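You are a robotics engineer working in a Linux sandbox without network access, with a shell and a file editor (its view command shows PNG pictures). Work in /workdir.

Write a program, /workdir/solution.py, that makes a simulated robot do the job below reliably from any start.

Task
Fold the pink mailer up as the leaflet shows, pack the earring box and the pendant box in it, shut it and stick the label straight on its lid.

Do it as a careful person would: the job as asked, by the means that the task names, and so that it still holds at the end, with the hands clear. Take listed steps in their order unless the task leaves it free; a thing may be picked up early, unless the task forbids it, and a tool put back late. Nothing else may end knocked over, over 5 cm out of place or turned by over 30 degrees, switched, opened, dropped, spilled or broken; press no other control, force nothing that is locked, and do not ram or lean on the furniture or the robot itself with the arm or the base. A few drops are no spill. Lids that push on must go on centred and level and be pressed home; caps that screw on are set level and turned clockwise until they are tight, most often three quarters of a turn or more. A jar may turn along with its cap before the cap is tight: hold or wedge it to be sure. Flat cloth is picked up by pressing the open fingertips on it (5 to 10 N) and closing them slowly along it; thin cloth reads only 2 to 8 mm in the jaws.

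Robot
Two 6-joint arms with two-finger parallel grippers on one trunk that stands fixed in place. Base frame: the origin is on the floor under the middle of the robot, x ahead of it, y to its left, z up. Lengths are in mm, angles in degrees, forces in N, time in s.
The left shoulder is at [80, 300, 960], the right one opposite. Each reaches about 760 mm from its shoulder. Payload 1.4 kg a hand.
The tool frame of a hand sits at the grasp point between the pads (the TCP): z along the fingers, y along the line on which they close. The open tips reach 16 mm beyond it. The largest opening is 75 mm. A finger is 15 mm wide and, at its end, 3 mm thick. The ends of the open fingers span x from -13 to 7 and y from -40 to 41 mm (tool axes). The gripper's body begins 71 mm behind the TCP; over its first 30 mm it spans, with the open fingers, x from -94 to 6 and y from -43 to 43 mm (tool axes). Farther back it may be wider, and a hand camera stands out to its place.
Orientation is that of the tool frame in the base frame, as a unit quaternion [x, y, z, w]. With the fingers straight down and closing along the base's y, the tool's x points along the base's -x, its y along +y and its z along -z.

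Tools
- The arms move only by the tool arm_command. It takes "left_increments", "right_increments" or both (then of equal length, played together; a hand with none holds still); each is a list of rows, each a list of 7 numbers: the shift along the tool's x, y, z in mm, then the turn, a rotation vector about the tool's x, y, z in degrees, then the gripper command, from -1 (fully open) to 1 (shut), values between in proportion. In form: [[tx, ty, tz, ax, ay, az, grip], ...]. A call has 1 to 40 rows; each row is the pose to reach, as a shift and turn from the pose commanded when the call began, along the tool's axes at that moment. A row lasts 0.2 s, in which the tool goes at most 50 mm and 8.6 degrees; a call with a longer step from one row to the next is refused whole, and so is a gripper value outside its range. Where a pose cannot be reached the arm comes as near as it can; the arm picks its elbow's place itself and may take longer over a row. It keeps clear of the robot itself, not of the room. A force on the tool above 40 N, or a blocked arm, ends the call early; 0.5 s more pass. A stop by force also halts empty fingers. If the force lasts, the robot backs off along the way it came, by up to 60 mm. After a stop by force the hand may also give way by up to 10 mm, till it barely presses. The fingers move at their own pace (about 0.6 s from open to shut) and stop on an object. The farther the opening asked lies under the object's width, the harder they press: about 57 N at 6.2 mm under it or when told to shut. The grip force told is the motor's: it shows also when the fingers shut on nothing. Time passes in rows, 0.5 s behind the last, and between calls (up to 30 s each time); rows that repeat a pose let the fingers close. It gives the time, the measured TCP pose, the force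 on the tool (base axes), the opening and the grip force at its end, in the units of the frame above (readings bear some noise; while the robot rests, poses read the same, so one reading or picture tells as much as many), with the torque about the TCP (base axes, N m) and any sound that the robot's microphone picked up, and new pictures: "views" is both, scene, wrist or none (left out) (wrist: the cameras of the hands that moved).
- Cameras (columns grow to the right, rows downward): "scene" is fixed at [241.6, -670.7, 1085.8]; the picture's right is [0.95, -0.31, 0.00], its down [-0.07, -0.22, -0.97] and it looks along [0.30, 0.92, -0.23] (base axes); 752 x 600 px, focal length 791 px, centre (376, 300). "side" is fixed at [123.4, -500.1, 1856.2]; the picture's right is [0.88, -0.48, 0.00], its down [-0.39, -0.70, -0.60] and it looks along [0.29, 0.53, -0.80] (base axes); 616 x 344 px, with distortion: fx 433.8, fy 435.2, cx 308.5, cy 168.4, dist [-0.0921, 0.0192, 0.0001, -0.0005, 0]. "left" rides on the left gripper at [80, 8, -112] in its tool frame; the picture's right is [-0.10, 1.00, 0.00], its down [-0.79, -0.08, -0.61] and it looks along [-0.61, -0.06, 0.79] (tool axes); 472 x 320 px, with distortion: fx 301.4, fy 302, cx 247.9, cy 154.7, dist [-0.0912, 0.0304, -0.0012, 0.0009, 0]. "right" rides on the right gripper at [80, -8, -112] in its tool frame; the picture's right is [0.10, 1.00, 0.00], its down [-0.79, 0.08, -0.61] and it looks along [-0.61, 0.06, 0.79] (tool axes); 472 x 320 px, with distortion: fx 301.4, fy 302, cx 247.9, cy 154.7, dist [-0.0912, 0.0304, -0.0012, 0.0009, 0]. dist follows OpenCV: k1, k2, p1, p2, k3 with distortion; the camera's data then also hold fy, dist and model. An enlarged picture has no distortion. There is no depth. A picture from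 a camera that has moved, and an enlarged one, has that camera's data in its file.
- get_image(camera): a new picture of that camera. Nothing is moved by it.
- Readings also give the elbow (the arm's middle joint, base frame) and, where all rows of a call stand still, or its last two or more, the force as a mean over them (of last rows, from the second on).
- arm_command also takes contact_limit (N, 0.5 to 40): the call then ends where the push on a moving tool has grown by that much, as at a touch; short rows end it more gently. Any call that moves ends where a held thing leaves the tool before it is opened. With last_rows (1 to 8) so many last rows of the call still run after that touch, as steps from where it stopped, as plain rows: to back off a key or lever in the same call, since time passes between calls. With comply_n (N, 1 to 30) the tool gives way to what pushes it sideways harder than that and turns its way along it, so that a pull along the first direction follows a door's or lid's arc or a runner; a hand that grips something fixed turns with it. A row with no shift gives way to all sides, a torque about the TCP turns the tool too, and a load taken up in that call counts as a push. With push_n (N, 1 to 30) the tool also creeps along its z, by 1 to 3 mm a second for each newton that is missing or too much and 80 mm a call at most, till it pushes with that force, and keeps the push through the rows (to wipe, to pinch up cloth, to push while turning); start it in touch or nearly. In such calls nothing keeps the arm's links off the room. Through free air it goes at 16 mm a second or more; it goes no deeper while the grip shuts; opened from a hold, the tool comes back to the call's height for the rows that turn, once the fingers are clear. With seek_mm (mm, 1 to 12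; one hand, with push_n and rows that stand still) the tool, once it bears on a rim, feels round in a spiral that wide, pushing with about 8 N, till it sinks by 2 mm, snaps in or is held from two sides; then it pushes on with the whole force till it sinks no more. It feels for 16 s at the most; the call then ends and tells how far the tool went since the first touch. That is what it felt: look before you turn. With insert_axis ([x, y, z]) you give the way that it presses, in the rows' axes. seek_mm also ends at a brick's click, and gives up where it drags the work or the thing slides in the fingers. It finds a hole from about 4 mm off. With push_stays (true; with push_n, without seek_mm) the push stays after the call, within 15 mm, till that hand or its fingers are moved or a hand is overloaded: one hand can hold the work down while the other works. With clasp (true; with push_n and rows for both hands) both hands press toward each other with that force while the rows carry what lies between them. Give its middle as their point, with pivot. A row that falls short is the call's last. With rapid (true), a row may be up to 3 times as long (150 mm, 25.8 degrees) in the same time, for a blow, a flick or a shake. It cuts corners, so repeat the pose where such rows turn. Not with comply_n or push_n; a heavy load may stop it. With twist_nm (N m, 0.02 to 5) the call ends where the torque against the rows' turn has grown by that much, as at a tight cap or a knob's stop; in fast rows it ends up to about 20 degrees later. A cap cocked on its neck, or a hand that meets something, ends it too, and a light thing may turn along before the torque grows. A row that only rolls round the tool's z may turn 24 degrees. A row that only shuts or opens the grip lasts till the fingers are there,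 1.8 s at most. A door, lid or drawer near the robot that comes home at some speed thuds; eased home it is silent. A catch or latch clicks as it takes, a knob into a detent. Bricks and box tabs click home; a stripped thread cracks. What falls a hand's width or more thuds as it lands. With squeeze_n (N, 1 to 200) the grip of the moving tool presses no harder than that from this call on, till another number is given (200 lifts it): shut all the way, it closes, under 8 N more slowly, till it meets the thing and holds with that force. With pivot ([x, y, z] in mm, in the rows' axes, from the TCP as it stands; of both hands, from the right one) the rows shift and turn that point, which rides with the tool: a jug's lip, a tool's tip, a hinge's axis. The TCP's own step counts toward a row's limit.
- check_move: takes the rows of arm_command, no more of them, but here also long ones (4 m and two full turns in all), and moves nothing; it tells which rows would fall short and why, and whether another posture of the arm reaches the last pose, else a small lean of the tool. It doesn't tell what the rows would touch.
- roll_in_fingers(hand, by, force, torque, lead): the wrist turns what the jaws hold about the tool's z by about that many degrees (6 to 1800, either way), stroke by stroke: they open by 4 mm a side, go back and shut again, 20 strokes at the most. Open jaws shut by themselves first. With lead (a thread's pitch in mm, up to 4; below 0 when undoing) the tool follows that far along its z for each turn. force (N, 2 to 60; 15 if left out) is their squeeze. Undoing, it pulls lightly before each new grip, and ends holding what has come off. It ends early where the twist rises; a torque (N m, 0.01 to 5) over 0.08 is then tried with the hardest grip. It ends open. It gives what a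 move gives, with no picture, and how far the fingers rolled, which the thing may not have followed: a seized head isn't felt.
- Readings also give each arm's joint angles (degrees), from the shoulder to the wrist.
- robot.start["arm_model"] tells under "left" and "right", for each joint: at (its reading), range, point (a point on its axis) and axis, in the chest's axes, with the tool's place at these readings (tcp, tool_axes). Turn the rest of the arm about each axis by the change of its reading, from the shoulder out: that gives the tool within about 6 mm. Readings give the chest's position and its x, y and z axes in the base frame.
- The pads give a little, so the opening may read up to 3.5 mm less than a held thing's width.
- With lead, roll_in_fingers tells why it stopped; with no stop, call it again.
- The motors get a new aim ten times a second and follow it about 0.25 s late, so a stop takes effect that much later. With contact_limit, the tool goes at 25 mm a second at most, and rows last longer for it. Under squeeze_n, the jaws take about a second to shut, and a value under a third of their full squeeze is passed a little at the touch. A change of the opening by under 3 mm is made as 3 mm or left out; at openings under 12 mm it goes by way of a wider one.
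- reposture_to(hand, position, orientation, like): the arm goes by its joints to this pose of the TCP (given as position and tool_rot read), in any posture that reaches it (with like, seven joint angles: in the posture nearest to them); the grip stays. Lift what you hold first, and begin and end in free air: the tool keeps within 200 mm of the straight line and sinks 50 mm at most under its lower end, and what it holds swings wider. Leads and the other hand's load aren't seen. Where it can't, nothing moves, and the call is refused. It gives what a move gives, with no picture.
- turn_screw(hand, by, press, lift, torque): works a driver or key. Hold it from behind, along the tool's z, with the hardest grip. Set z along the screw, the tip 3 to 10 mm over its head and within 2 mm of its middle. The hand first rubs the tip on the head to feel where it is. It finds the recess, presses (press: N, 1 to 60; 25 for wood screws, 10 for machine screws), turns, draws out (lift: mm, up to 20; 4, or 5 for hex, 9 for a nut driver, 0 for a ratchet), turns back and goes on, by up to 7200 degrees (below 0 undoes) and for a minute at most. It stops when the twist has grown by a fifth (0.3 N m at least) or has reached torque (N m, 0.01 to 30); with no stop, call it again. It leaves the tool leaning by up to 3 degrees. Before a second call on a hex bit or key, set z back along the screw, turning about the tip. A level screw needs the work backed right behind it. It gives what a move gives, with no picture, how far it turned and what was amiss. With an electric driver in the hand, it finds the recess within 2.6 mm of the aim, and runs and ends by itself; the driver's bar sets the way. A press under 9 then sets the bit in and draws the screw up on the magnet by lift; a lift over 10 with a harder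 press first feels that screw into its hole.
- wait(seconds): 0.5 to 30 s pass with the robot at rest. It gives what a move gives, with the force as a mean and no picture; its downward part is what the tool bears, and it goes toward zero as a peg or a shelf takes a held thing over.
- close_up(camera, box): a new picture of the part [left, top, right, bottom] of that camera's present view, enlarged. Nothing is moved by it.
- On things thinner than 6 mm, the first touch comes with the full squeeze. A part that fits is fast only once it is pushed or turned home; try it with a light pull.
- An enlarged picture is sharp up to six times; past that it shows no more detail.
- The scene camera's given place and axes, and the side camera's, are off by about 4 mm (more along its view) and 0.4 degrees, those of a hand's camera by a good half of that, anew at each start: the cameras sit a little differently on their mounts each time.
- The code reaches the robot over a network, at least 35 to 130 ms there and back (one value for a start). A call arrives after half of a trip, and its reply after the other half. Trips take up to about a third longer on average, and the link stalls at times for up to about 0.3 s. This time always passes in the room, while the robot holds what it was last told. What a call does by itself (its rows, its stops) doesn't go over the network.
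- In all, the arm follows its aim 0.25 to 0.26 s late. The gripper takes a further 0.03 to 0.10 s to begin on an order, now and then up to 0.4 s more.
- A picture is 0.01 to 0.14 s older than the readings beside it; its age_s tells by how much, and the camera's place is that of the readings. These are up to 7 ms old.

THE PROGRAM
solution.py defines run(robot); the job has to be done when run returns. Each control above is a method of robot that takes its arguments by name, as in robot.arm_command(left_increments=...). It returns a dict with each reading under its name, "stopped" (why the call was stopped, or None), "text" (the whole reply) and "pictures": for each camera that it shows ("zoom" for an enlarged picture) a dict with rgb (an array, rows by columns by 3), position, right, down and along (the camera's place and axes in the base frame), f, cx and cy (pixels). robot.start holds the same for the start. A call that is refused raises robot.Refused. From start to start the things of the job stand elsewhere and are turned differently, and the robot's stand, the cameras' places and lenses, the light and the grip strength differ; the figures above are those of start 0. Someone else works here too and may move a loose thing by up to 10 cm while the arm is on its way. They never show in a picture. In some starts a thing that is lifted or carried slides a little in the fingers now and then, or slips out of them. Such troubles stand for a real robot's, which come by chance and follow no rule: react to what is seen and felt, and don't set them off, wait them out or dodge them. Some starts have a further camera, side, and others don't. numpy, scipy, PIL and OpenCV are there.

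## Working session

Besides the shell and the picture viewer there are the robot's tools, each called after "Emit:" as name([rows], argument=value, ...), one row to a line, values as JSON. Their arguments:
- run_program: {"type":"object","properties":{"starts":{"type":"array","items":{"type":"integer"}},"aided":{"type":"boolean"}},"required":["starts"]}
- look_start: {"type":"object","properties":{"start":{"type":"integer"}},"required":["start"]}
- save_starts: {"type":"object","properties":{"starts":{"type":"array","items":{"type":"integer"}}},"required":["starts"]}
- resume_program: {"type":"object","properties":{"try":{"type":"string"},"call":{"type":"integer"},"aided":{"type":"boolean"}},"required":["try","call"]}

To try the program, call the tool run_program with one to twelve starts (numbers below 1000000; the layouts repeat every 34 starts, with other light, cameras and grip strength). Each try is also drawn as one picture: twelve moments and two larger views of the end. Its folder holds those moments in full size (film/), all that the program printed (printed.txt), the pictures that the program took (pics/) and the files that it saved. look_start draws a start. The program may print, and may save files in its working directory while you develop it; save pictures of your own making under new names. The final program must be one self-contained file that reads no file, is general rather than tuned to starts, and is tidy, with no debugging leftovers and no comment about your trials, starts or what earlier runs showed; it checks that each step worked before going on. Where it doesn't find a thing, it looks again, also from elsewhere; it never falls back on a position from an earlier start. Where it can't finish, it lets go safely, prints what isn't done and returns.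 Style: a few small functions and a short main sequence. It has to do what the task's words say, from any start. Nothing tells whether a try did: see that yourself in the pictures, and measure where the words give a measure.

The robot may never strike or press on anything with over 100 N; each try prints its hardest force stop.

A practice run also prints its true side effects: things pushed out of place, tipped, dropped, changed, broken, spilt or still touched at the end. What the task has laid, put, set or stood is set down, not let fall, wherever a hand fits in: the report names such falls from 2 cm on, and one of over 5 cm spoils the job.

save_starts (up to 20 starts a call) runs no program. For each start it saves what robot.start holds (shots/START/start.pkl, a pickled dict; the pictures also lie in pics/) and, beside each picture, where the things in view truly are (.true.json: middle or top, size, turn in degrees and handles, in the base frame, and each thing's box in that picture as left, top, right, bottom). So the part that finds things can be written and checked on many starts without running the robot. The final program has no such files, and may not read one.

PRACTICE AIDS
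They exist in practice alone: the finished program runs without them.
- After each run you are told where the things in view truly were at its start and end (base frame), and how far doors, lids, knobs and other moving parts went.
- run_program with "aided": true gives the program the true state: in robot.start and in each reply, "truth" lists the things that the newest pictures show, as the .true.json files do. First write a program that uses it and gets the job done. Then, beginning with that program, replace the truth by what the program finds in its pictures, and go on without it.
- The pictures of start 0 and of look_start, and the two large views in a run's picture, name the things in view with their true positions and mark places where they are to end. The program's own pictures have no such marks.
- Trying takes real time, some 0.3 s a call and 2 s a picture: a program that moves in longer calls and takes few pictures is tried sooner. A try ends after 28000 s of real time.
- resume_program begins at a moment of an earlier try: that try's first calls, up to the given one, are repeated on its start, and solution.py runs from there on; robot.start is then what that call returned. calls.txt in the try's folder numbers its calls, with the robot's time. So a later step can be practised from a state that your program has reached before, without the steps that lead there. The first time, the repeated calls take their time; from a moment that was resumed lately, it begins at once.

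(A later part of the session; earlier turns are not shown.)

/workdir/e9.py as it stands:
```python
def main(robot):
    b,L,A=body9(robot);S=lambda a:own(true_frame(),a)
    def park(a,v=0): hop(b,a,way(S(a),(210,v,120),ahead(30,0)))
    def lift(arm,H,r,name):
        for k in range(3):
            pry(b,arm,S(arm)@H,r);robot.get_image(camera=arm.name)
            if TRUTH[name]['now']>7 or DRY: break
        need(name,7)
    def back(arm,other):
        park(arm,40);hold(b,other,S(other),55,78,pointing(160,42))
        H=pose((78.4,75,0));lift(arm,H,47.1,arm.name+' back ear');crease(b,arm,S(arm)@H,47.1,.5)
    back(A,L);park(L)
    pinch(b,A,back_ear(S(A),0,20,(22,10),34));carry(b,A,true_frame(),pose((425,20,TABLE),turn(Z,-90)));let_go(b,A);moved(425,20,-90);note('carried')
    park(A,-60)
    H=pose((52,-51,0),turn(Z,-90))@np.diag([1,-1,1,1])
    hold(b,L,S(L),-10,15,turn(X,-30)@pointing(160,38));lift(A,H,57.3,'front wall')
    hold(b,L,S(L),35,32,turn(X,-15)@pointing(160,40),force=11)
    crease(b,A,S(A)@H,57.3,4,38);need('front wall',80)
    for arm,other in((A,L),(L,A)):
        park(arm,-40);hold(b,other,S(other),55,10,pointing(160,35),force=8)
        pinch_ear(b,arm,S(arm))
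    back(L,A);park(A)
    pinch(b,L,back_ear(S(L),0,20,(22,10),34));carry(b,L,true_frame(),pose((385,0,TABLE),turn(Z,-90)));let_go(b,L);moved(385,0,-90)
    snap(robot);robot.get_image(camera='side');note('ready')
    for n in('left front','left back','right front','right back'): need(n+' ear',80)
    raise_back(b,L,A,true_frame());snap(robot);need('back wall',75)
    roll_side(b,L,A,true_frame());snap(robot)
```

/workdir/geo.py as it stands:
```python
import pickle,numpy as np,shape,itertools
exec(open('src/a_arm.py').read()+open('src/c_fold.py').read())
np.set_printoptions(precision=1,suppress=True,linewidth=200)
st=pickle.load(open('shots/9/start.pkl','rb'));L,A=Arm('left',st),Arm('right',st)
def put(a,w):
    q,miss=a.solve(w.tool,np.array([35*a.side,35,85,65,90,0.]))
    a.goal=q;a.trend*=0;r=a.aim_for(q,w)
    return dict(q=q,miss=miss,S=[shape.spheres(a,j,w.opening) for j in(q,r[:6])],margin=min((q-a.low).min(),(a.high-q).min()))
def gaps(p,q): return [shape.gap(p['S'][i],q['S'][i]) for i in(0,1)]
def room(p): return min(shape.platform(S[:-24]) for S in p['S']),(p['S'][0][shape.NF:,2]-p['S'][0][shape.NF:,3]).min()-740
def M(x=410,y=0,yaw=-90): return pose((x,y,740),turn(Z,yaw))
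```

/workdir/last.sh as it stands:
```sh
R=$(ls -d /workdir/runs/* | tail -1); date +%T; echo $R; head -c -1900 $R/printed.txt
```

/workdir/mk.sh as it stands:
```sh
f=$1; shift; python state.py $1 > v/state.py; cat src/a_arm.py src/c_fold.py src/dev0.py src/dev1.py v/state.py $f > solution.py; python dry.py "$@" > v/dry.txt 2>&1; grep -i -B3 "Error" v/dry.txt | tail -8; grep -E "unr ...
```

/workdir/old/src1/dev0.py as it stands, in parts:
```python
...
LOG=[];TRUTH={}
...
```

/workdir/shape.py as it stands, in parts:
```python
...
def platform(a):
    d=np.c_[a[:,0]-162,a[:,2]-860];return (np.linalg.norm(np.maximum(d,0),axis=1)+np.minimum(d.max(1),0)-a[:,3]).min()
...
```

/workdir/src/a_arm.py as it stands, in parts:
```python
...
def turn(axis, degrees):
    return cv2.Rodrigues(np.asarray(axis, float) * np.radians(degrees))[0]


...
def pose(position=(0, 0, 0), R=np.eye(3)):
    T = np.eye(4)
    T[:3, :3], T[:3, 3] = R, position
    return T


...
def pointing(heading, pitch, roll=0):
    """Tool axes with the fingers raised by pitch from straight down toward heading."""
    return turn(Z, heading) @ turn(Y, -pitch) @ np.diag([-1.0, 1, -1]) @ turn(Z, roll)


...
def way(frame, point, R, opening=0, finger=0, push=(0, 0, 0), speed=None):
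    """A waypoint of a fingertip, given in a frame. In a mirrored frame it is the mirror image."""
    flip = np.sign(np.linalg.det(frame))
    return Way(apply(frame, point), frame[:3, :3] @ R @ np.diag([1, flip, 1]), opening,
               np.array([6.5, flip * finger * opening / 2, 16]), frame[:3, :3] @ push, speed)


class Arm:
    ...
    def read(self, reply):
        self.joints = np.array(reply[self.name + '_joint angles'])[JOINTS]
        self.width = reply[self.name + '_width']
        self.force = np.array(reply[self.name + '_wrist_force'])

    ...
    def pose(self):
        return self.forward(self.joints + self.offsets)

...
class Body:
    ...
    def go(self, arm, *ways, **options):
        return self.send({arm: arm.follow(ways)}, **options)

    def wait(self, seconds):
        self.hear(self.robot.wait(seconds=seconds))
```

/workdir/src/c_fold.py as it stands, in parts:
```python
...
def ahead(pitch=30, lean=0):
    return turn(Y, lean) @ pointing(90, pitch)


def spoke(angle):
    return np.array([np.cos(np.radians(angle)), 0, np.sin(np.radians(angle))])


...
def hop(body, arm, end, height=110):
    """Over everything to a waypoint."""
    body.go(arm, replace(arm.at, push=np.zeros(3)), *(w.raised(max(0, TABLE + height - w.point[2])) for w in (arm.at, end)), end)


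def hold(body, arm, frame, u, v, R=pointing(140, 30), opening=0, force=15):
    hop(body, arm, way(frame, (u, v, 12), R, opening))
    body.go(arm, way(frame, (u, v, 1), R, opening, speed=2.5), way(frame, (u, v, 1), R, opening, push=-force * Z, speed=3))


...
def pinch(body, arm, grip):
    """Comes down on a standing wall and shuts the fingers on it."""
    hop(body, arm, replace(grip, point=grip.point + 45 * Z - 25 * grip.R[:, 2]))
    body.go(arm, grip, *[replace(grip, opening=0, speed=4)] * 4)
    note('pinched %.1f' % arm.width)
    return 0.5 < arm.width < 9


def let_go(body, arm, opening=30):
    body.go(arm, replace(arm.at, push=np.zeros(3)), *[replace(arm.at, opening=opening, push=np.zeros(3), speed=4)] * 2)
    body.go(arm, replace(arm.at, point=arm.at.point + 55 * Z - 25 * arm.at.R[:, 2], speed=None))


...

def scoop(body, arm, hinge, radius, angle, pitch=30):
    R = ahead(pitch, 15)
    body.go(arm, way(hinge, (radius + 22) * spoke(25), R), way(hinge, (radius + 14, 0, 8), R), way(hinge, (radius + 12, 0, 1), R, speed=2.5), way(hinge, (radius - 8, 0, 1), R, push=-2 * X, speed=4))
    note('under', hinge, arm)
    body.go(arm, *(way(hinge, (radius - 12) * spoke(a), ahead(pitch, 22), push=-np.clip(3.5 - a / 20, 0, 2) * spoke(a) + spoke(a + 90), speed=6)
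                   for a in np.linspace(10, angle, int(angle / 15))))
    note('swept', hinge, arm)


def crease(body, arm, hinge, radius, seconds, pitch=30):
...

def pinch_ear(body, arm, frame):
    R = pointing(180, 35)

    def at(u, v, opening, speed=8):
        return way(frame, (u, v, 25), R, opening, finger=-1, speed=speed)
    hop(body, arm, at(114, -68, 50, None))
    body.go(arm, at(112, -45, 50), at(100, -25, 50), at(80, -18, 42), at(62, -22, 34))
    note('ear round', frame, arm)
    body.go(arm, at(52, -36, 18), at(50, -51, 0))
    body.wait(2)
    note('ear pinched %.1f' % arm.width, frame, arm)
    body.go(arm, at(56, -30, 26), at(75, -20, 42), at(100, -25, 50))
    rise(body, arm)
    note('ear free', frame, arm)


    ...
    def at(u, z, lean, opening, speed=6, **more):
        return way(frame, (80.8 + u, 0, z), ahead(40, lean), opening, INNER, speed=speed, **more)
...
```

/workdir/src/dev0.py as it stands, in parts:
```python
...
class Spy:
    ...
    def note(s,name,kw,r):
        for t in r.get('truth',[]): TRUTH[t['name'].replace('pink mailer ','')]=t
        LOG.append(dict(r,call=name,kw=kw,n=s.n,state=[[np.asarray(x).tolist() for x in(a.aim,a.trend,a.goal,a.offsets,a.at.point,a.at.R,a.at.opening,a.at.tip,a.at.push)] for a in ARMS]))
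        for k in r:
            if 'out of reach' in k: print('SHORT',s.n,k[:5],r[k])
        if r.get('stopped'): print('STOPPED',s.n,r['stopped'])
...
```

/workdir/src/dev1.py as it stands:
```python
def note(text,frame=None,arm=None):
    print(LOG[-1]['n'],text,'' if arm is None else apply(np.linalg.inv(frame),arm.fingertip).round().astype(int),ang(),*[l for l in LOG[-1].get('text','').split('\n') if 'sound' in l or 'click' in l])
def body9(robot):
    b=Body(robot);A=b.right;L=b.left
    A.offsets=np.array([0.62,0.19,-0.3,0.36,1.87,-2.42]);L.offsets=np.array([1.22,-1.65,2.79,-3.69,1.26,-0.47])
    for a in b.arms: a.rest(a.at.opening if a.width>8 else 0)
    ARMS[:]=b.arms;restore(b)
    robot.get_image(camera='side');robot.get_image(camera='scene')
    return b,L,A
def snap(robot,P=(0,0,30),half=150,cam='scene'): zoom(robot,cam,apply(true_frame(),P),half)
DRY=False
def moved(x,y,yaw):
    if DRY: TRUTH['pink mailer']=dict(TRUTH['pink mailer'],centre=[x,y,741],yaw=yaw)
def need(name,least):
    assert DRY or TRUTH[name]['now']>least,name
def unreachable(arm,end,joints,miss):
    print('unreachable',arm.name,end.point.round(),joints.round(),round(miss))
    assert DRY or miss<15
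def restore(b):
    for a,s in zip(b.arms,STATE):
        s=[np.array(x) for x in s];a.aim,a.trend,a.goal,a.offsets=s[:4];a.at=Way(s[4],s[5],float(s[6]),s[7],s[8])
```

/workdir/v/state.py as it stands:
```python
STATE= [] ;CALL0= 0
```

```bash
cd /workdir && python - <<'E'
s=open('src/c_fold.py').read()
s=s[:s.index("def scoop")]+'''def crease(body, arm, hinge, radius, seconds, effort, pitch=30):
    """Takes a lifted flap by its edge, turns it right over and presses it flat."""
    R = ahead(pitch, 25)
    body.go(arm, way(hinge, (radius + 22) * spoke(25), R), way(hinge, (radius + 14, 0, 8), R), way(hinge, (radius + 11, 0, 2), R, speed=2.5),
            way(hinge, (radius - 2, 0, 2), R, push=-2.5 * X, speed=3))
    note('under', hinge, arm)
    body.go(arm, *(way(hinge, radius * spoke(a) - 10 * spoke(max(a, 90)), R, speed=4 + a / 40,
                       push=-np.clip(5 - a / 15, 0, 2.5) * spoke(a) + (0.5 + effort * a / 160) * spoke(a + 90)) for a in range(16, 161, 12)))
    note('swept', hinge, arm)
    body.go(arm, way(hinge, (14 - radius, 0, 4), R, push=-6 * Z, speed=3))
    body.wait(seconds)
    body.go(arm, *(way(hinge, (radius - 8) * spoke(a), R, speed=8) for a in (150, 120, 90)), way(hinge, (radius + 10) * spoke(65), R, speed=8))
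    note('creased', hinge, arm)


'''+s[s.index('def pinch_ear'):]
open('src/c_fold.py','w').write(s)
s=open('e9.py').read()
s=s.replace("47.1,.5)","47.1,.5,.7)").replace("57.3,4,38)","57.3,4,2)").replace("-10,15,turn","-5,27,turn").replace("    hold(b,L,S(L),35,32,turn(X,-15)@pointing(160,40),force=11)\n","")
s=s.replace("    back(A,L);park(L)\n    pinch(b,A","    if CALL0<22:\n      back(A,L);park(L)\n      pinch(b,A").replace("    park(A,-60)\n","      park(A,-60)\n")
open('e9.py','w').write(s)
E
sh mk.sh e9.py 036:22
```

```text
TIGHT r:main425/lift/pry armsCmd 35
TIGHT r:main426/crease plat 6 platCmd 3
```

```bash
cd /workdir && cat > /tmp/s1.py <<'E'
import sys;sys.path.insert(0,'/workdir')
from geo import *
for yaw in(-90,-70):
 m=M(400,0,yaw);H=m@pose((52,-51,0),turn(Z,-90))@np.diag([1,-1,1,1])
 for le in(15,20,25):
  o=[]
  for pi in(5,15,22,30,38):
    p=put(A,way(H,(70,0,2),ahead(pi,le)));S=p['S'][0][:-24];d=[shape.platform(s[None]) for s in S];o.append((pi,round(min(d)),S[np.argmin(d)].round().astype(int).tolist()))
  print(yaw,le,o)
E
python /tmp/s1.py; python mont.py v/a.jpg 4 400 shots/{24,23,6,16,11,21,33,2}/pics/000_scene.png shots/{24,23,6,16,11,21,33,2}/pics/000_side.png 2>&1 | tail -1; cat mont.py
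```

```text
-90 15 [(5, 31, [200, -69, 908, 30]), (15, 25, [197, -98, 902, 30]), (22, 20, [197, -118, 896, 30]), (30, 14, [198, -139, 886, 30]), (38, 9, [199, -159, 873, 30])]
-90 20 [(5, 18, [187, -70, 901, 30]), (15, 11, [185, -99, 895, 30]), (22, 6, [184, -118, 888, 30]), (30, -1, [185, -139, 878, 30]), (38, -4, [188, -159, 866, 30])]
-90 25 [(5, 5, [174, -71, 893, 30]), (15, -2, [172, -99, 886, 30]), (22, -8, [172, -118, 879, 30]), (30, -15, [174, -139, 869, 30]), (38, -15, [177, -159, 857, 30])]
-70 15 [(5, 49, [223, -30, 831, 12]), (15, 52, [226, -49, 844, 12]), (22, 55, [229, -63, 851, 12]), (30, 60, [234, -80, 856, 12]), (38, 65, [239, -97, 860, 12])]
-70 20 [(5, 42, [216, -33, 826, 12]), (15, 44, [218, -52, 838, 12]), (22, 46, [220, -67, 845, 12]), (30, 50, [224, -83, 851, 12]), (38, 56, [230, -101, 854, 12])]
-70 25 [(5, 35, [209, -35, 820, 12]), (15, 36, [210, -55, 832, 12]), (22, 38, [212, -70, 838, 12]), (30, 42, [216, -87, 844, 12]), (38, 47, [221, -104, 847, 12])]
import sys,cv2,numpy as np
def mont(files,out,cols=3,w=None,labels=None):
    ims=[cv2.imread(f) if isinstance(f,str) else f for f in files]
    if w: ims=[cv2.resize(i,(w,int(i.shape[0]*w/i.shape[1])),interpolation=cv2.INTER_AREA if w<i.shape[1] else cv2.INTER_CUBIC) for i in ims]
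    H=max(i.shape[0] for i in ims);W=max(i.shape[1] for i in ims)
    rows=(len(ims)+cols-1)//cols
    M=np.zeros((rows*H,cols*W,3),np.uint8)
    for k,i in enumerate(ims):
        i=i.copy()
        lab=labels[k] if labels else (files[k][-34:] if isinstance(files[k],str) else str(k))
        cv2.putText(i,lab,(4,14),0,0.45,(0,0,0),3);cv2.putText(i,lab,(4,14),0,0.45,(0,255,255),1)
        M[k//cols*H:k//cols*H+i.shape[0],k%cols*W:k%cols*W+i.shape[1]]=i
    cv2.imwrite(out,M)
if __name__=='__main__':
    mont(sys.argv[4:],sys.argv[1],int(sys.argv[2]),int(sys.argv[3]) or None)
```

View /workdir/v/a.jpg

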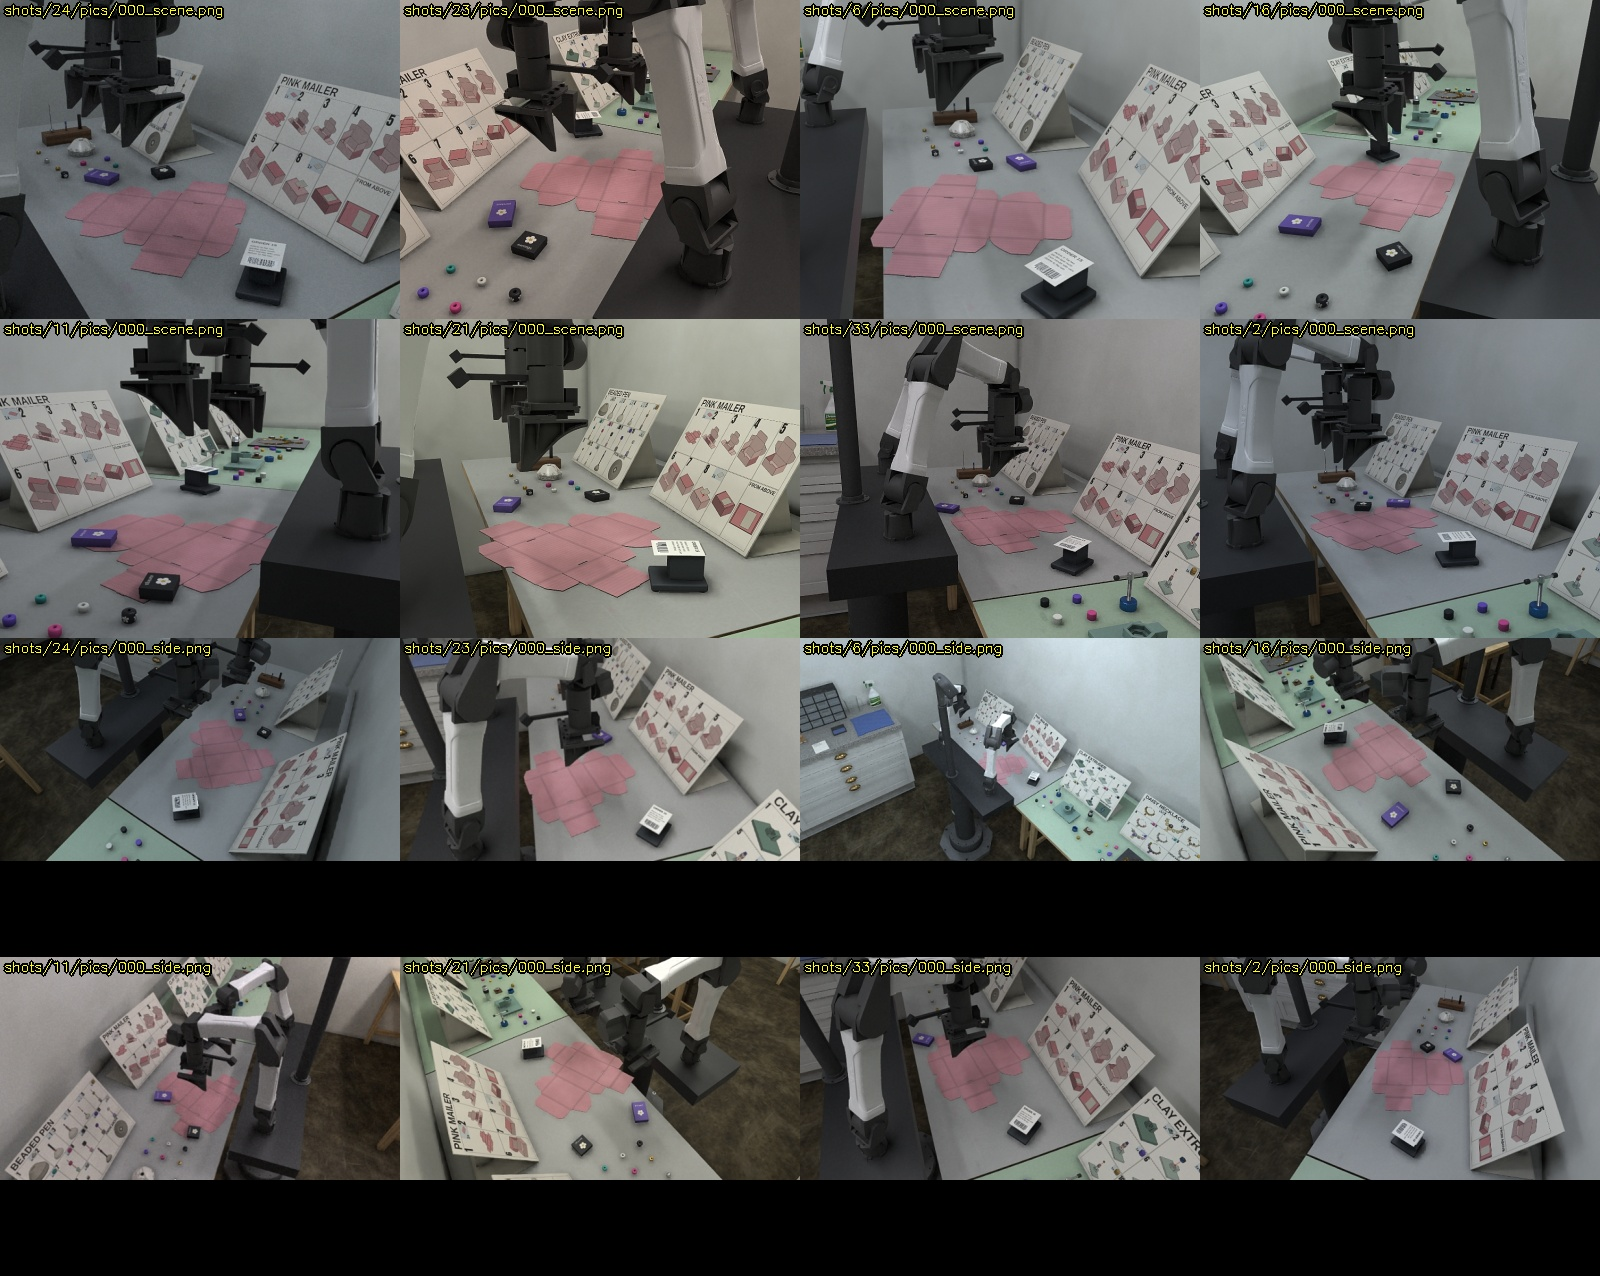

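```bash
cd /workdir && python - <<'E'
s=open('src/c_fold.py').read()
s=s.replace("    R = ahead(pitch, 25)\n","    R = ahead(pitch, 2)\n").replace("10 * spoke(max(a, 90)), R,","10 * spoke(max(a, 90)), ahead(pitch, a / 8),").replace("    body.go(arm, way(hinge, (14 - radius","    R = ahead(pitch, 20)\n    body.go(arm, way(hinge, (14 - radius")
open('src/c_fold.py','w').write(s)
E
sh mk.sh e9.py 036:22
```

```text
TIGHT r:main426/lift/pry armsCmd 35
```

Emit:
resume_program(try="036_start9", call=22, aided=true)

```text
start 9: the program crashed; ended at 245 s after 51 calls; force stops 0; side effects: none; picture: runs/037_start9/film.png
truly, at the start (base frame, mm): pink mailer middle [398.0, 17.0, 741.0], turned -76.0 degrees; earring box middle [448.0, 272.0, 749.0], turned 8.0 degrees; pink mailer inside top [402.0, 18.0, 742.0], turned -76.0 degrees; pendant box middle [369.0, 354.0, 749.0], turned 118.0 degrees; label middle [578.0, -217.0, 802.0], turned -81.0 degrees; black clay slug middle [435.0, -420.0, 747.0], turned -90.0 degrees; white clay slug middle [435.0, -485.0, 747.0], turned -90.0 degrees; pink mailer left inner wall middle [355.0, 183.0, 741.0], turned to -0.0 degrees (shut 90.0, open 0.0); pink mailer left front ear middle [297.0, 95.0, 741.0], turned to -0.0 degrees (shut 90.0, open 0.0); pink mailer left wall top middle [363.0, 154.0, 741.0], turned to -0.0 degrees (shut 90.0, open 0.0); pink mailer left outer wall middle [370.0, 124.0, 741.0], turned to -0.0 degrees (shut 90.0, open 0.0); purple clay slug middle [505.0, -425.0, 747.0], turned -90.0 degrees; pink clay slug middle [505.0, -490.0, 747.0], turned -90.0 degrees; pink mailer left back ear middle [449.0, 134.0, 741.0], turned to 0.0 degrees (shut 90.0, open 0.0); pink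 mailer front wall middle [321.0, -3.0, 741.0], turned to 0.0 degrees (shut 90.0, open 0.0); daisy clay bead middle [435.0, 370.0, 748.0], turned -90.0 degrees
truly, at the end (base frame, mm): pink mailer middle [392.0, 2.0, 741.0], turned -89.0 degrees; earring box middle [448.0, 272.0, 749.0], turned 8.0 degrees; pink mailer inside top [396.0, 2.0, 742.0], turned -89.0 degrees; pendant box middle [369.0, 354.0, 749.0], turned 118.0 degrees; label middle [578.0, -217.0, 802.0], turned -81.0 degrees; pink mailer left back ear middle [469.0, 82.0, 763.0], turned to 89.7 degrees (shut 90.0, open 0.0); pink mailer left outer wall middle [390.0, 112.0, 741.0], turned to 0.1 degrees (shut 90.0, open 0.0); pink mailer back wall middle [472.0, 3.0, 741.0], turned to -0.1 degrees (shut 90.0, open 0.0); pink mailer left wall top middle [389.0, 143.0, 741.0], turned to 0.1 degrees (shut 90.0, open 0.0); pink mailer right inner wall middle [395.0, -170.0, 741.0], turned to 0.0 degrees (shut 90.0, open 0.0); pink mailer left front ear middle [326.0, 97.0, 768.0], turned to -34.3 degrees (shut 90.0, open 0.0); pink mailer right wall top middle [394.0, -140.0, 741.0], turned to 0.0 degrees (shut 90.0, open 0.0); pink mailer left lid wing middle [550.0, 99.0, 741.0], turned to 0.3 degrees (shut 90.0, open 0.0); pink mailer front wall middle [341.0, 1.0, 770.0], turned to 89.9 degrees (shut 90.0, open 0.0); pink mailer left inner wall middle [388.0, 173.0, 741.0], turned to 0.0 degrees (shut 90.0, open 0.0); pink mailer right outer wall middle [394.0, -108.0, 741.0], turned to 0.0 degrees (shut 90.0, open 0.0)
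truly, parts that move: pink mailer left inner wall turns from 90 (shut) to 0 (open) degrees: -0 at the start, -0 to 0.1 on the way, 0 at the end; pink mailer left front ear turns from 90 (shut) to 0 (open) degrees: -0 at the start, -80.5 to 0.6 on the way, -34.3 at the end; pink mailer left wall top turns from 90 (shut) to 0 (open) degrees: -0 at the start, -0 to 0.1 on the way, 0.1 at the end; pink mailer left outer wall turns from 90 (shut) to 0 (open) degrees: -0 at the start, -0 to 0.4 on the way, 0.1 at the end; pink mailer left back ear turns from 90 (shut) to 0 (open) degrees: 0 at the start, 0 to 172 on the way, 89.7 at the end; pink mailer front wall turns from 90 (shut) to 0 (open) degrees: 0 at the start, 0 to 164.7 on the way, 89.9 at the end; pink mailer right inner wall turns from 90 (shut) to 0 (open) degrees: -0 at the start, -0 to -0 on the way, 0 at the end; pink mailer right wall top turns from 90 (shut) to 0 (open) degrees: -0 at the start, -0 to -0 on the way, 0 at the end
29 pried [58.3  1.1 -0. ] [47  1 37] M424,20,741,-90,0 F36 lFE1 rBE89
32 under [59  1  3] M424,20,741,-90,0 F12 lFE1 rBE89
33 swept [-41   0  25] M424,20,741,-90,0 F149 lFE-21 rFE-21 rBE89
36 creased [29  0 62] M424,20,741,-90,0 F96 lFE-44 rFE-44 rBE89
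41 ear round [ 61 -20  27] M425,22,741,-89,0 F91 lFE-44 rFE-34 rBE89
43 ear pinched 1.3 [ 51 -49  27] M426,22,741,-89,0 F90 lFE-44 rFE-34 rBE89
45 ear free [101 -24 109] M426,22,741,-89,0 F90 lFE-44 rFE-34
50 ear round [ 61 -21  28] M426,22,741,-89,0 F96 lFE-34 rFE-34 rBE89
52 ear pinched 1.4 [ 54 -52  25] M426,22,741,-89,0 F90 lFE-34 rFE-34 rBE89
54 ear free [101 -23 110] M426,22,741,-89,0 F90 lFE-34 rFE-34 rBE89
60 pried [41.4 -1.8  0.5] [32  0 31] M426,22,741,-89,0 lBE38 rBE66
63 under [41  2  7] M426,22,741,-89,0 lBE15 rBE66
64 swept [-34  -1  12] M426,22,741,-89,0 F90 lBE159 rBE66
67 creased [23  2 51] M426,22,741,-89,0 lBE95 rBE66
70 pinched 1.1  M425,23,741,-89,0 F90 lFE-34 lBE90
Traceback (most recent call last):
  File "solution.py", line 378, in run
    try: main(robot)
         ~~~~^^^^^^^
  File "solution.py", line 433, in main
    snap(robot);robot.get_image(camera='side');note('ready')
    ~~~~^^^^^^^
  File "solution.py", line 397, in snap
    def snap(robot,P=(0,0,30),half=150,cam='scene'): zoom(robot,cam,apply(true_frame(),P),half)
                                                     ~~~~^^^^^^^^^^^^^^^^^^^^^^^^^^^^^^^^^^^^^^
  File "solution.py", line 373, in zoom
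    p=robot.start['pictures'][cam];d=np.array(P)-p['position'];z=d@p['along'];H,W=p['rgb'].shape[:2]
      ~~~~~~~~~~~~~~~~~~~~~~~^^^^^
KeyError: 'scene'
```

```bash
cd /workdir && . ./last.sh | head -42
```

```text
07:54:41
/workdir/runs/037_start9
```

```bash
cd /workdir && python - <<'E'
s=open('src/c_fold.py').read()
s=s.replace("at(114, -68, 50, None)","at(92, -95, 0, None)").replace("at(112, -45, 50), at(100, -25, 50), at(80, -18, 42), at(62, -22, 34)","at(110, -72, 0), at(113, -45, 20), at(100, -25, 40), at(80, -18, 46), at(62, -22, 40)").replace("at(52, -36, 18)","at(52, -36, 22)")
open('src/c_fold.py','w').write(s)
s=open('src/dev0.py').read()
s=s.replace("p=robot.start['pictures'][cam]","p=[l['pictures'][cam] for l in LOG if cam in l.get('pictures',{})][-1]")
open('src/dev0.py','w').write(s)
s=open('e9.py').read()
s=s.replace("S(other),55,78,pointing(160,42)","S(other),50,36,pointing(155,42)").replace("(78.4,75,0)","(78.4,70,0)")
a=s.index("    H=pose((52");c=s.index("    for arm,other")
s=s[:a]+"    if CALL0<36:\n"+''.join('  '+l+'\n' for l in s[a:c].splitlines())+s[c:]
open('e9.py','w').write(s)
E
sh mk.sh e9.py 037:36; sed -n 20,40p runs/037_start9/calls.txt | tr '\n' ';'
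```

```text
  File "solution.py", line 373, in zoom
    p=[l['pictures'][cam] for l in LOG if cam in l.get('pictures',{})][-1];d=np.array(P)-p['position'];z=d@p['along'];H,W=p['rgb'].shape[:2]
      ~~~~~~~~~~~~~~~~~~~~~~~~~~~~~~~~~~~~~~~~~~~~~~~~~~~~~~~~~~~~~~~~^^^^
IndexError: list index out of range
20 61.0 s arm_command;21 63.1 s arm_command;22 67.5 s arm_command;23 67.6 s get_image;24 67.7 s get_image;25 74.5 s arm_command;26 77.4 s arm_command;27 84.6 s arm_command;28 87.6 s arm_command;29 91.1 s arm_command;30 92.5 s arm_command;31 92.6 s get_image;32 96.5 s arm_command;33 103.1 s arm_command;34 104.7 s arm_command;35 109.2 s wait;36 112.8 s arm_command;37 119.4 s arm_command;38 126.8 s arm_command;39 129.2 s arm_command;40 136.2 s arm_command;
```

```bash
cd /workdir && sed -i 's/half=150,cam=.scene.): zoom/half=150,cam="scene"): DRY or zoom/' src/dev1.py; sh mk.sh e9.py 037:36
```

```text
(no output)
```

Emit:
resume_program(try="037_start9", call=36, aided=true)

```text
start 9: the program crashed; ended at 247 s after 41 calls; force stops 0; side effects: none; picture: runs/038_start9/film.png
truly, at the start (base frame, mm): pink mailer middle [398.0, 17.0, 741.0], turned -76.0 degrees; earring box middle [448.0, 272.0, 749.0], turned 8.0 degrees; pink mailer inside top [402.0, 18.0, 742.0], turned -76.0 degrees; pendant box middle [369.0, 354.0, 749.0], turned 118.0 degrees; label middle [578.0, -217.0, 802.0], turned -81.0 degrees; black clay slug middle [435.0, -420.0, 747.0], turned -90.0 degrees; white clay slug middle [435.0, -485.0, 747.0], turned -90.0 degrees; pink mailer left inner wall middle [355.0, 183.0, 741.0], turned to -0.0 degrees (shut 90.0, open 0.0); pink mailer left front ear middle [297.0, 95.0, 741.0], turned to -0.0 degrees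 (shut 90.0, open 0.0); pink mailer left wall top middle [363.0, 154.0, 741.0], turned to -0.0 degrees (shut 90.0, open 0.0); pink mailer left outer wall middle [370.0, 124.0, 741.0], turned to -0.0 degrees (shut 90.0, open 0.0); purple clay slug middle [505.0, -425.0, 747.0], turned -90.0 degrees; pink clay slug middle [505.0, -490.0, 747.0], turned -90.0 degrees; pink mailer left back ear middle [449.0, 134.0, 741.0], turned to 0.0 degrees (shut 90.0, open 0.0); pink mailer front wall middle [321.0, -3.0, 741.0], turned to 0.0 degrees (shut 90.0, open 0.0); daisy clay bead middle [435.0, 370.0, 748.0], turned -90.0 degrees
truly, at the end (base frame, mm): pink mailer middle [392.0, 0.0, 741.0], turned -89.0 degrees; earring box middle [448.0, 272.0, 749.0], turned 8.0 degrees; pink mailer inside top [396.0, 1.0, 742.0], turned -89.0 degrees; pendant box middle [369.0, 354.0, 749.0], turned 118.0 degrees; label middle [578.0, -217.0, 802.0], turned -81.0 degrees; pink mailer left back ear middle [469.0, 80.0, 763.0], turned to 89.6 degrees (shut 90.0, open 0.0); pink mailer left outer wall middle [391.0, 110.0, 741.0], turned to 0.0 degrees (shut 90.0, open 0.0); pink mailer back wall middle [472.0, 2.0, 741.0], turned to -0.0 degrees (shut 90.0, open 0.0); pink mailer left wall top middle [390.0, 142.0, 741.0], turned to 0.8 degrees (shut 90.0, open 0.0); pink mailer left front ear middle [340.0, 100.0, 768.0], turned to -7.7 degrees (shut 90.0, open 0.0); pink mailer right inner wall middle [395.0, -171.0, 742.0], turned to 0.1 degrees (shut 90.0, open 0.0); pink mailer left lid wing middle [551.0, 97.0, 742.0], turned to 1.0 degrees (shut 90.0, open 0.0); pink mailer right wall top middle [394.0, -141.0, 741.0], turned to 0.8 degrees (shut 90.0, open 0.0); pink mailer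 left inner wall middle [390.0, 172.0, 742.0], turned to 0.0 degrees (shut 90.0, open 0.0); pink mailer front wall middle [344.0, 0.0, 769.0], turned to 95.9 degrees (shut 90.0, open 0.0); pink mailer right back ear middle [472.0, -77.0, 763.0], turned to 89.2 degrees (shut 90.0, open 0.0)
truly, parts that move: pink mailer left inner wall turns from 90 (shut) to 0 (open) degrees: -0 at the start, -0 to 0.1 on the way, 0 at the end; pink mailer left front ear turns from 90 (shut) to 0 (open) degrees: -0 at the start, -80.5 to 1.4 on the way, -7.7 at the end; pink mailer left wall top turns from 90 (shut) to 0 (open) degrees: -0 at the start, -0 to 1.3 on the way, 0.8 at the end; pink mailer left outer wall turns from 90 (shut) to 0 (open) degrees: -0 at the start, -0 to 0.7 on the way, 0 at the end; pink mailer left back ear turns from 90 (shut) to 0 (open) degrees: 0 at the start, 0 to 172 on the way, 89.6 at the end; pink mailer front wall turns from 90 (shut) to 0 (open) degrees: 0 at the start, 0 to 164.7 on the way, 95.9 at the end; pink mailer right inner wall turns from 90 (shut) to 0 (open) degrees: 0 at the start, 0 to 0.2 on the way, 0.1 at the end; pink mailer right wall top turns from 90 (shut) to 0 (open) degrees: 0 at the start, 0 to 1.1 on the way, 0.8 at the end
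43 ear round [ 78 -29  23] M428,21,741,-87,0 F130 lFE-44 rFE-7 lBE1 lO1 rT1
45 ear pinched 0.0 [ 51 -48  25] M428,21,741,-87,0 F98 lFE-44 rFE-7 lBE1 rBE89 lO1 rT1
47 ear free [ 97 -26 109] M432,20,741,-84,0 F96 lFE-44 rFE-7 lBE1 rT1 lW1
52 ear round [ 78 -33  20] M437,19,741,-87,0 F124 lFE1 rFE-7 rBE89 lT1 rO1 rT1
54 ear pinched 0.0 [ 50 -51  24] M437,19,741,-87,0 F96 lFE-8 rFE-7 rBE89 lT1 rO1 rT1
56 ear free [ 97 -25 112] M440,20,741,-89,0 F96 lFE-8 rFE-7 rBE89 lT1 rT1 rW1
62 pried [40.8 -2.4  0.7] [31  1 31] M441,20,741,-90,0 F96 rFE-7 lBE39 rBE89 lT1 rT1 lW1
65 under [41  2  6] M441,20,741,-90,0 F96 rFE-8 lBE14 rBE89 lT1 rT1 lW1
66 swept [-34  -3  14] M441,20,741,-90,0 F96 rFE-8 lBE156 rBE89 lT1 rT1 lW1
69 creased [24  0 50] M441,20,741,-90,0 F96 rFE-8 lBE95 rBE89 lT1 rT1 lW1
72 pinched 1.1  M441,21,741,-90,0 F96 lFE-8 lBE90 lT1 rT1 lW1
77 ready  M392,0,741,-89,0 F96 lFE-8 lBE90 rBE89 lT1 rT1 lW1
Traceback (most recent call last):
  File "solution.py", line 378, in run
    try: main(robot)
         ~~~~^^^^^^^
  File "solution.py", line 435, in main
    for n in('left front','left back','right front','right back'): need(n+' ear',80)
                                                                   ~~~~^^^^^^^^^^^^^
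  File "solution.py", line 402, in need
    assert DRY or TRUTH[name]['now']>least,name
           ^^^^^^^^^^^^^^^^^^^^^^^^^^^^^^^
AssertionError: left front ear
```

```bash
cd /workdir && . ./last.sh | head -42
```

```text
07:58:40
/workdir/runs/038_start9
```

```bash
cd /workdir && python - <<'E'
s=open('src/c_fold.py').read()
s=s.replace("R = pointing(180, 35)\n\n    def at(u, v","R = pointing(180, 45)\n\n    def at(u, v").replace("at(52, -36, 22), at(50, -51, 0))\n    body.wait(2)","at(54, -36, 22), *[at(52, -51, 0)] * 3)")
open('src/c_fold.py','w').write(s)
s=open('e9.py').read()
s=s.replace("        park(arm,-40);hold(b,other,S(other),55,10,pointing(160,35),force=8)\n        pinch_ear(b,arm,S(arm))","        hop(b,arm,way(S(arm),(100,-80,110),pointing(180,45)));pinch(b,other,way(S(other),(50,-50,40),pointing(180,45),34))\n        pinch_ear(b,arm,S(arm));let_go(b,other)")
open('e9.py','w').write(s)
E
sed -i 's/abs(T\[n\]\[.now.\])>.5/abs(T[n]["now"])>1.6/' src/dev0.py; sh mk.sh e9.py 037:36
```

```text
(no output)
```

Emit:
resume_program(try="037_start9", call=36, aided=true)

```text
start 9: the program ran to its end; ended at 294 s after 68 calls; force stops 0; side effects: mailer right back ear is still touched; mailer left side is still touched; mailer left inner is still touched; picture: runs/039_start9/film.png
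truly, at the start (base frame, mm): pink mailer middle [398.0, 17.0, 741.0], turned -76.0 degrees; earring box middle [448.0, 272.0, 749.0], turned 8.0 degrees; pink mailer inside top [402.0, 18.0, 742.0], turned -76.0 degrees; pendant box middle [369.0, 354.0, 749.0], turned 118.0 degrees; label middle [578.0, -217.0, 802.0], turned -81.0 degrees; black clay slug middle [435.0, -420.0, 747.0], turned -90.0 degrees; white clay slug middle [435.0, -485.0, 747.0], turned -90.0 degrees; pink mailer left inner wall middle [355.0, 183.0, 741.0], turned to -0.0 degrees (shut 90.0, open 0.0); pink mailer left front ear middle [297.0, 95.0, 741.0], turned to -0.0 degrees (shut 90.0, open 0.0); pink mailer left wall top middle [363.0, 154.0, 741.0], turned to -0.0 degrees (shut 90.0, open 0.0); pink mailer left outer wall middle [370.0, 124.0, 741.0], turned to -0.0 degrees (shut 90.0, open 0.0); purple clay slug middle [505.0, -425.0, 747.0], turned -90.0 degrees; pink clay slug middle [505.0, -490.0, 747.0], turned -90.0 degrees; pink mailer left back ear middle [449.0, 134.0, 741.0], turned to 0.0 degrees (shut 90.0, open 0.0); pink mailer front wall middle [321.0, -3.0, 741.0], turned to 0.0 degrees (shut 90.0, open 0.0); daisy clay bead middle [435.0, 370.0, 748.0], turned -90.0 degrees
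truly, at the end (base frame, mm): pink mailer middle [386.0, -3.0, 741.0], turned -86.0 degrees; earring box middle [448.0, 272.0, 749.0], turned 8.0 degrees; pink mailer inside top [390.0, -3.0, 742.0], turned -86.0 degrees; pendant box middle [369.0, 354.0, 749.0], turned 118.0 degrees; label middle [578.0, -217.0, 802.0], turned -81.0 degrees; pink mailer right back ear middle [420.0, -78.0, 768.0], turned to 93.2 degrees (shut 90.0, open 0.0); pink mailer left wall top middle [381.0, 75.0, 799.0], turned to 91.8 degrees (shut 90.0, open 0.0); pink mailer left inner wall middle [382.0, 66.0, 771.0], turned to 73.9 degrees (shut 90.0, open 0.0); pink mailer left outer wall middle [381.0, 77.0, 770.0], turned to 90.2 degrees (shut 90.0, open 0.0); pink mailer left front ear middle [352.0, 73.0, 769.0], turned to 91.0 degrees (shut 90.0, open 0.0); pink mailer left back ear middle [409.0, 76.0, 768.0], turned to 91.5 degrees (shut 90.0, open 0.0); pink mailer right outer wall middle [394.0, -113.0, 741.0], turned to 0.8 degrees (shut 90.0, open 0.0); pink mailer right front ear middle [362.0, -83.0, 769.0], turned to 90.9 degrees (shut 90.0, open 0.0); pink mailer right wall top middle [396.0, -144.0, 742.0], turned to 0.0 degrees (shut 90.0, open 0.0); pink mailer back wall middle [437.0, 0.0, 770.0], turned to 90.9 degrees (shut 90.0, open 0.0); pink mailer right lid wing middle [442.0, -94.0, 850.0], turned to 0.1 degrees (shut 90.0, open 0.0)
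truly, parts that move: pink mailer left inner wall turns from 90 (shut) to 0 (open) degrees: -0 at the start, -0 to 73.9 on the way, 73.9 at the end; pink mailer left front ear turns from 90 (shut) to 0 (open) degrees: -0 at the start, -43.7 to 172.1 on the way, 91 at the end; pink mailer left wall top turns from 90 (shut) to 0 (open) degrees: -0 at the start, -0 to 102.9 on the way, 91.8 at the end; pink mailer left outer wall turns from 90 (shut) to 0 (open) degrees: -0 at the start, -0.3 to 90.5 on the way, 90.2 at the end; pink mailer left back ear turns from 90 (shut) to 0 (open) degrees: 0 at the start, 0 to 172 on the way, 91.5 at the end; pink mailer front wall turns from 90 (shut) to 0 (open) degrees: 0 at the start, 0 to 95.7 on the way, 88.9 at the end; pink mailer back wall turns from 90 (shut) to 0 (open) degrees: 0 at the start, -0.2 to 91.1 on the way, 90.9 at the end; pink mailer right front ear turns from 90 (shut) to 0 (open) degrees: -43.7 at the start, -43.7 to 172.1 on the way, 90.9 at the end
41 pinched 1.4  M430,20,741,-89,0 F89 lFE-44 rFE-44
43 ear round [ 62 -19  26] M431,20,741,-89,0 F89 lFE-44 rFE130 rBE89
44 ear pinched 5.0 [ 55 -47  24] M434,21,741,-88,0 F89 lFE-44 rFE172 rBE89
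46 ear free [101 -24 110] M434,21,741,-88,0 F89 lFE-44 rFE91
51 pinched 1.4  M439,21,741,-88,0 F90 lFE-44 rFE91 rBE89
53 ear round [ 63 -20  27] M440,21,741,-88,0 F89 lFE126 rFE91 rBE89
54 ear pinched 4.4 [ 57 -46  26] M444,20,741,-89,0 F89 lFE172 rFE91 rBE89
56 ear free [102 -23 110] M444,21,741,-89,0 F89 lFE91 rFE91 rBE89
64 pried [40.5 -1.5  0.7] [31  1 31] M444,21,741,-89,0 F89 lFE91 rFE91 lBE38 rBE89
67 under [40  2  7] M444,21,741,-89,0 F89 rFE91 lBE15 rBE89
68 swept [-35   0  13] M444,21,741,-89,0 F89 lFE91 rFE91 lBE158 rBE89
71 creased [25  1 50] M445,21,741,-89,0 F89 lFE91 rFE91 lBE95 rBE89
74 pinched 1.1  M445,22,741,-89,0 F89 lFE91 lBE90
79 ready  M392,0,741,-89,0 F89 lFE91 lBE90 rBE89
81 pinched 1.1  M392,2,741,-89,0 F89 lFE91 lBE89
82 back up [78 54 27] M388,3,741,-90,0 F89 B46 lFE91 lBE91 rBE89
84 pinched 1.1  M392,5,742,-90,1 B46 lFE91 rFE91 lBE92 rBE89
88 back up [74 24 18] M382,1,741,-86,0 F89 B90 rFE91 rBE92
91 tilted  M384,0,751,-86,7 F89 B91 rFE91 rBE92 rO7
94 roll [189   3  14] M385,1,741,-86,0 F89 B91 rFE91 rBE92 lO11 lT8 lI8
95 roll [173   3  44] M385,1,741,-86,0 F89 B91 rFE91 rBE92 lO23 lT13 lI12
96 roll [137   4  80] M385,0,741,-86,0 B91 lFE91 rFE91 rBE92 lO50 lT11 lI9
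97 roll [95  2 91] M385,0,741,-86,0 B91 lFE91 rFE91 rBE92 lO77 lT8 lI6
98 roll [52  3 86] M385,0,741,-86,0 B91 lFE91 rFE91 lBE92 rBE92 lO90 lT31 lI14
99 roll [36  4 65] M385,0,741,-86,0 B91 lFE91 rFE91 lBE92 rBE92 lO90 lT70 lI12
100 roll [37  5 44] M385,0,741,-86,0 B91 lFE91 rFE91 lBE92 rBE92 lO90 lT100 lI11
101 roll [51  8 29] M386,-1,741,-86,0 B91 lFE91 rFE91 lBE92 rBE92 lO90 lT103 lI39
102 roll [64  9 27] M386,-3,741,-86,0 B91 lFE91 rFE91 lBE92 rBE93 lO90 lT99 lI65
103 pinched 12.5 [72  9 28] M386,-3,741,-86,0 B91 lFE91 rFE91 lBE92 rBE93 lO90 lT92 lI74
```

```bash
cd /workdir && . ./last.sh | head -42
```

```text
08:02:17
/workdir/runs/039_start9
41 pinched 1.4  M430,20,741,-89,0 F89 lFE-44 rFE-44
43 ear round [ 62 -
```

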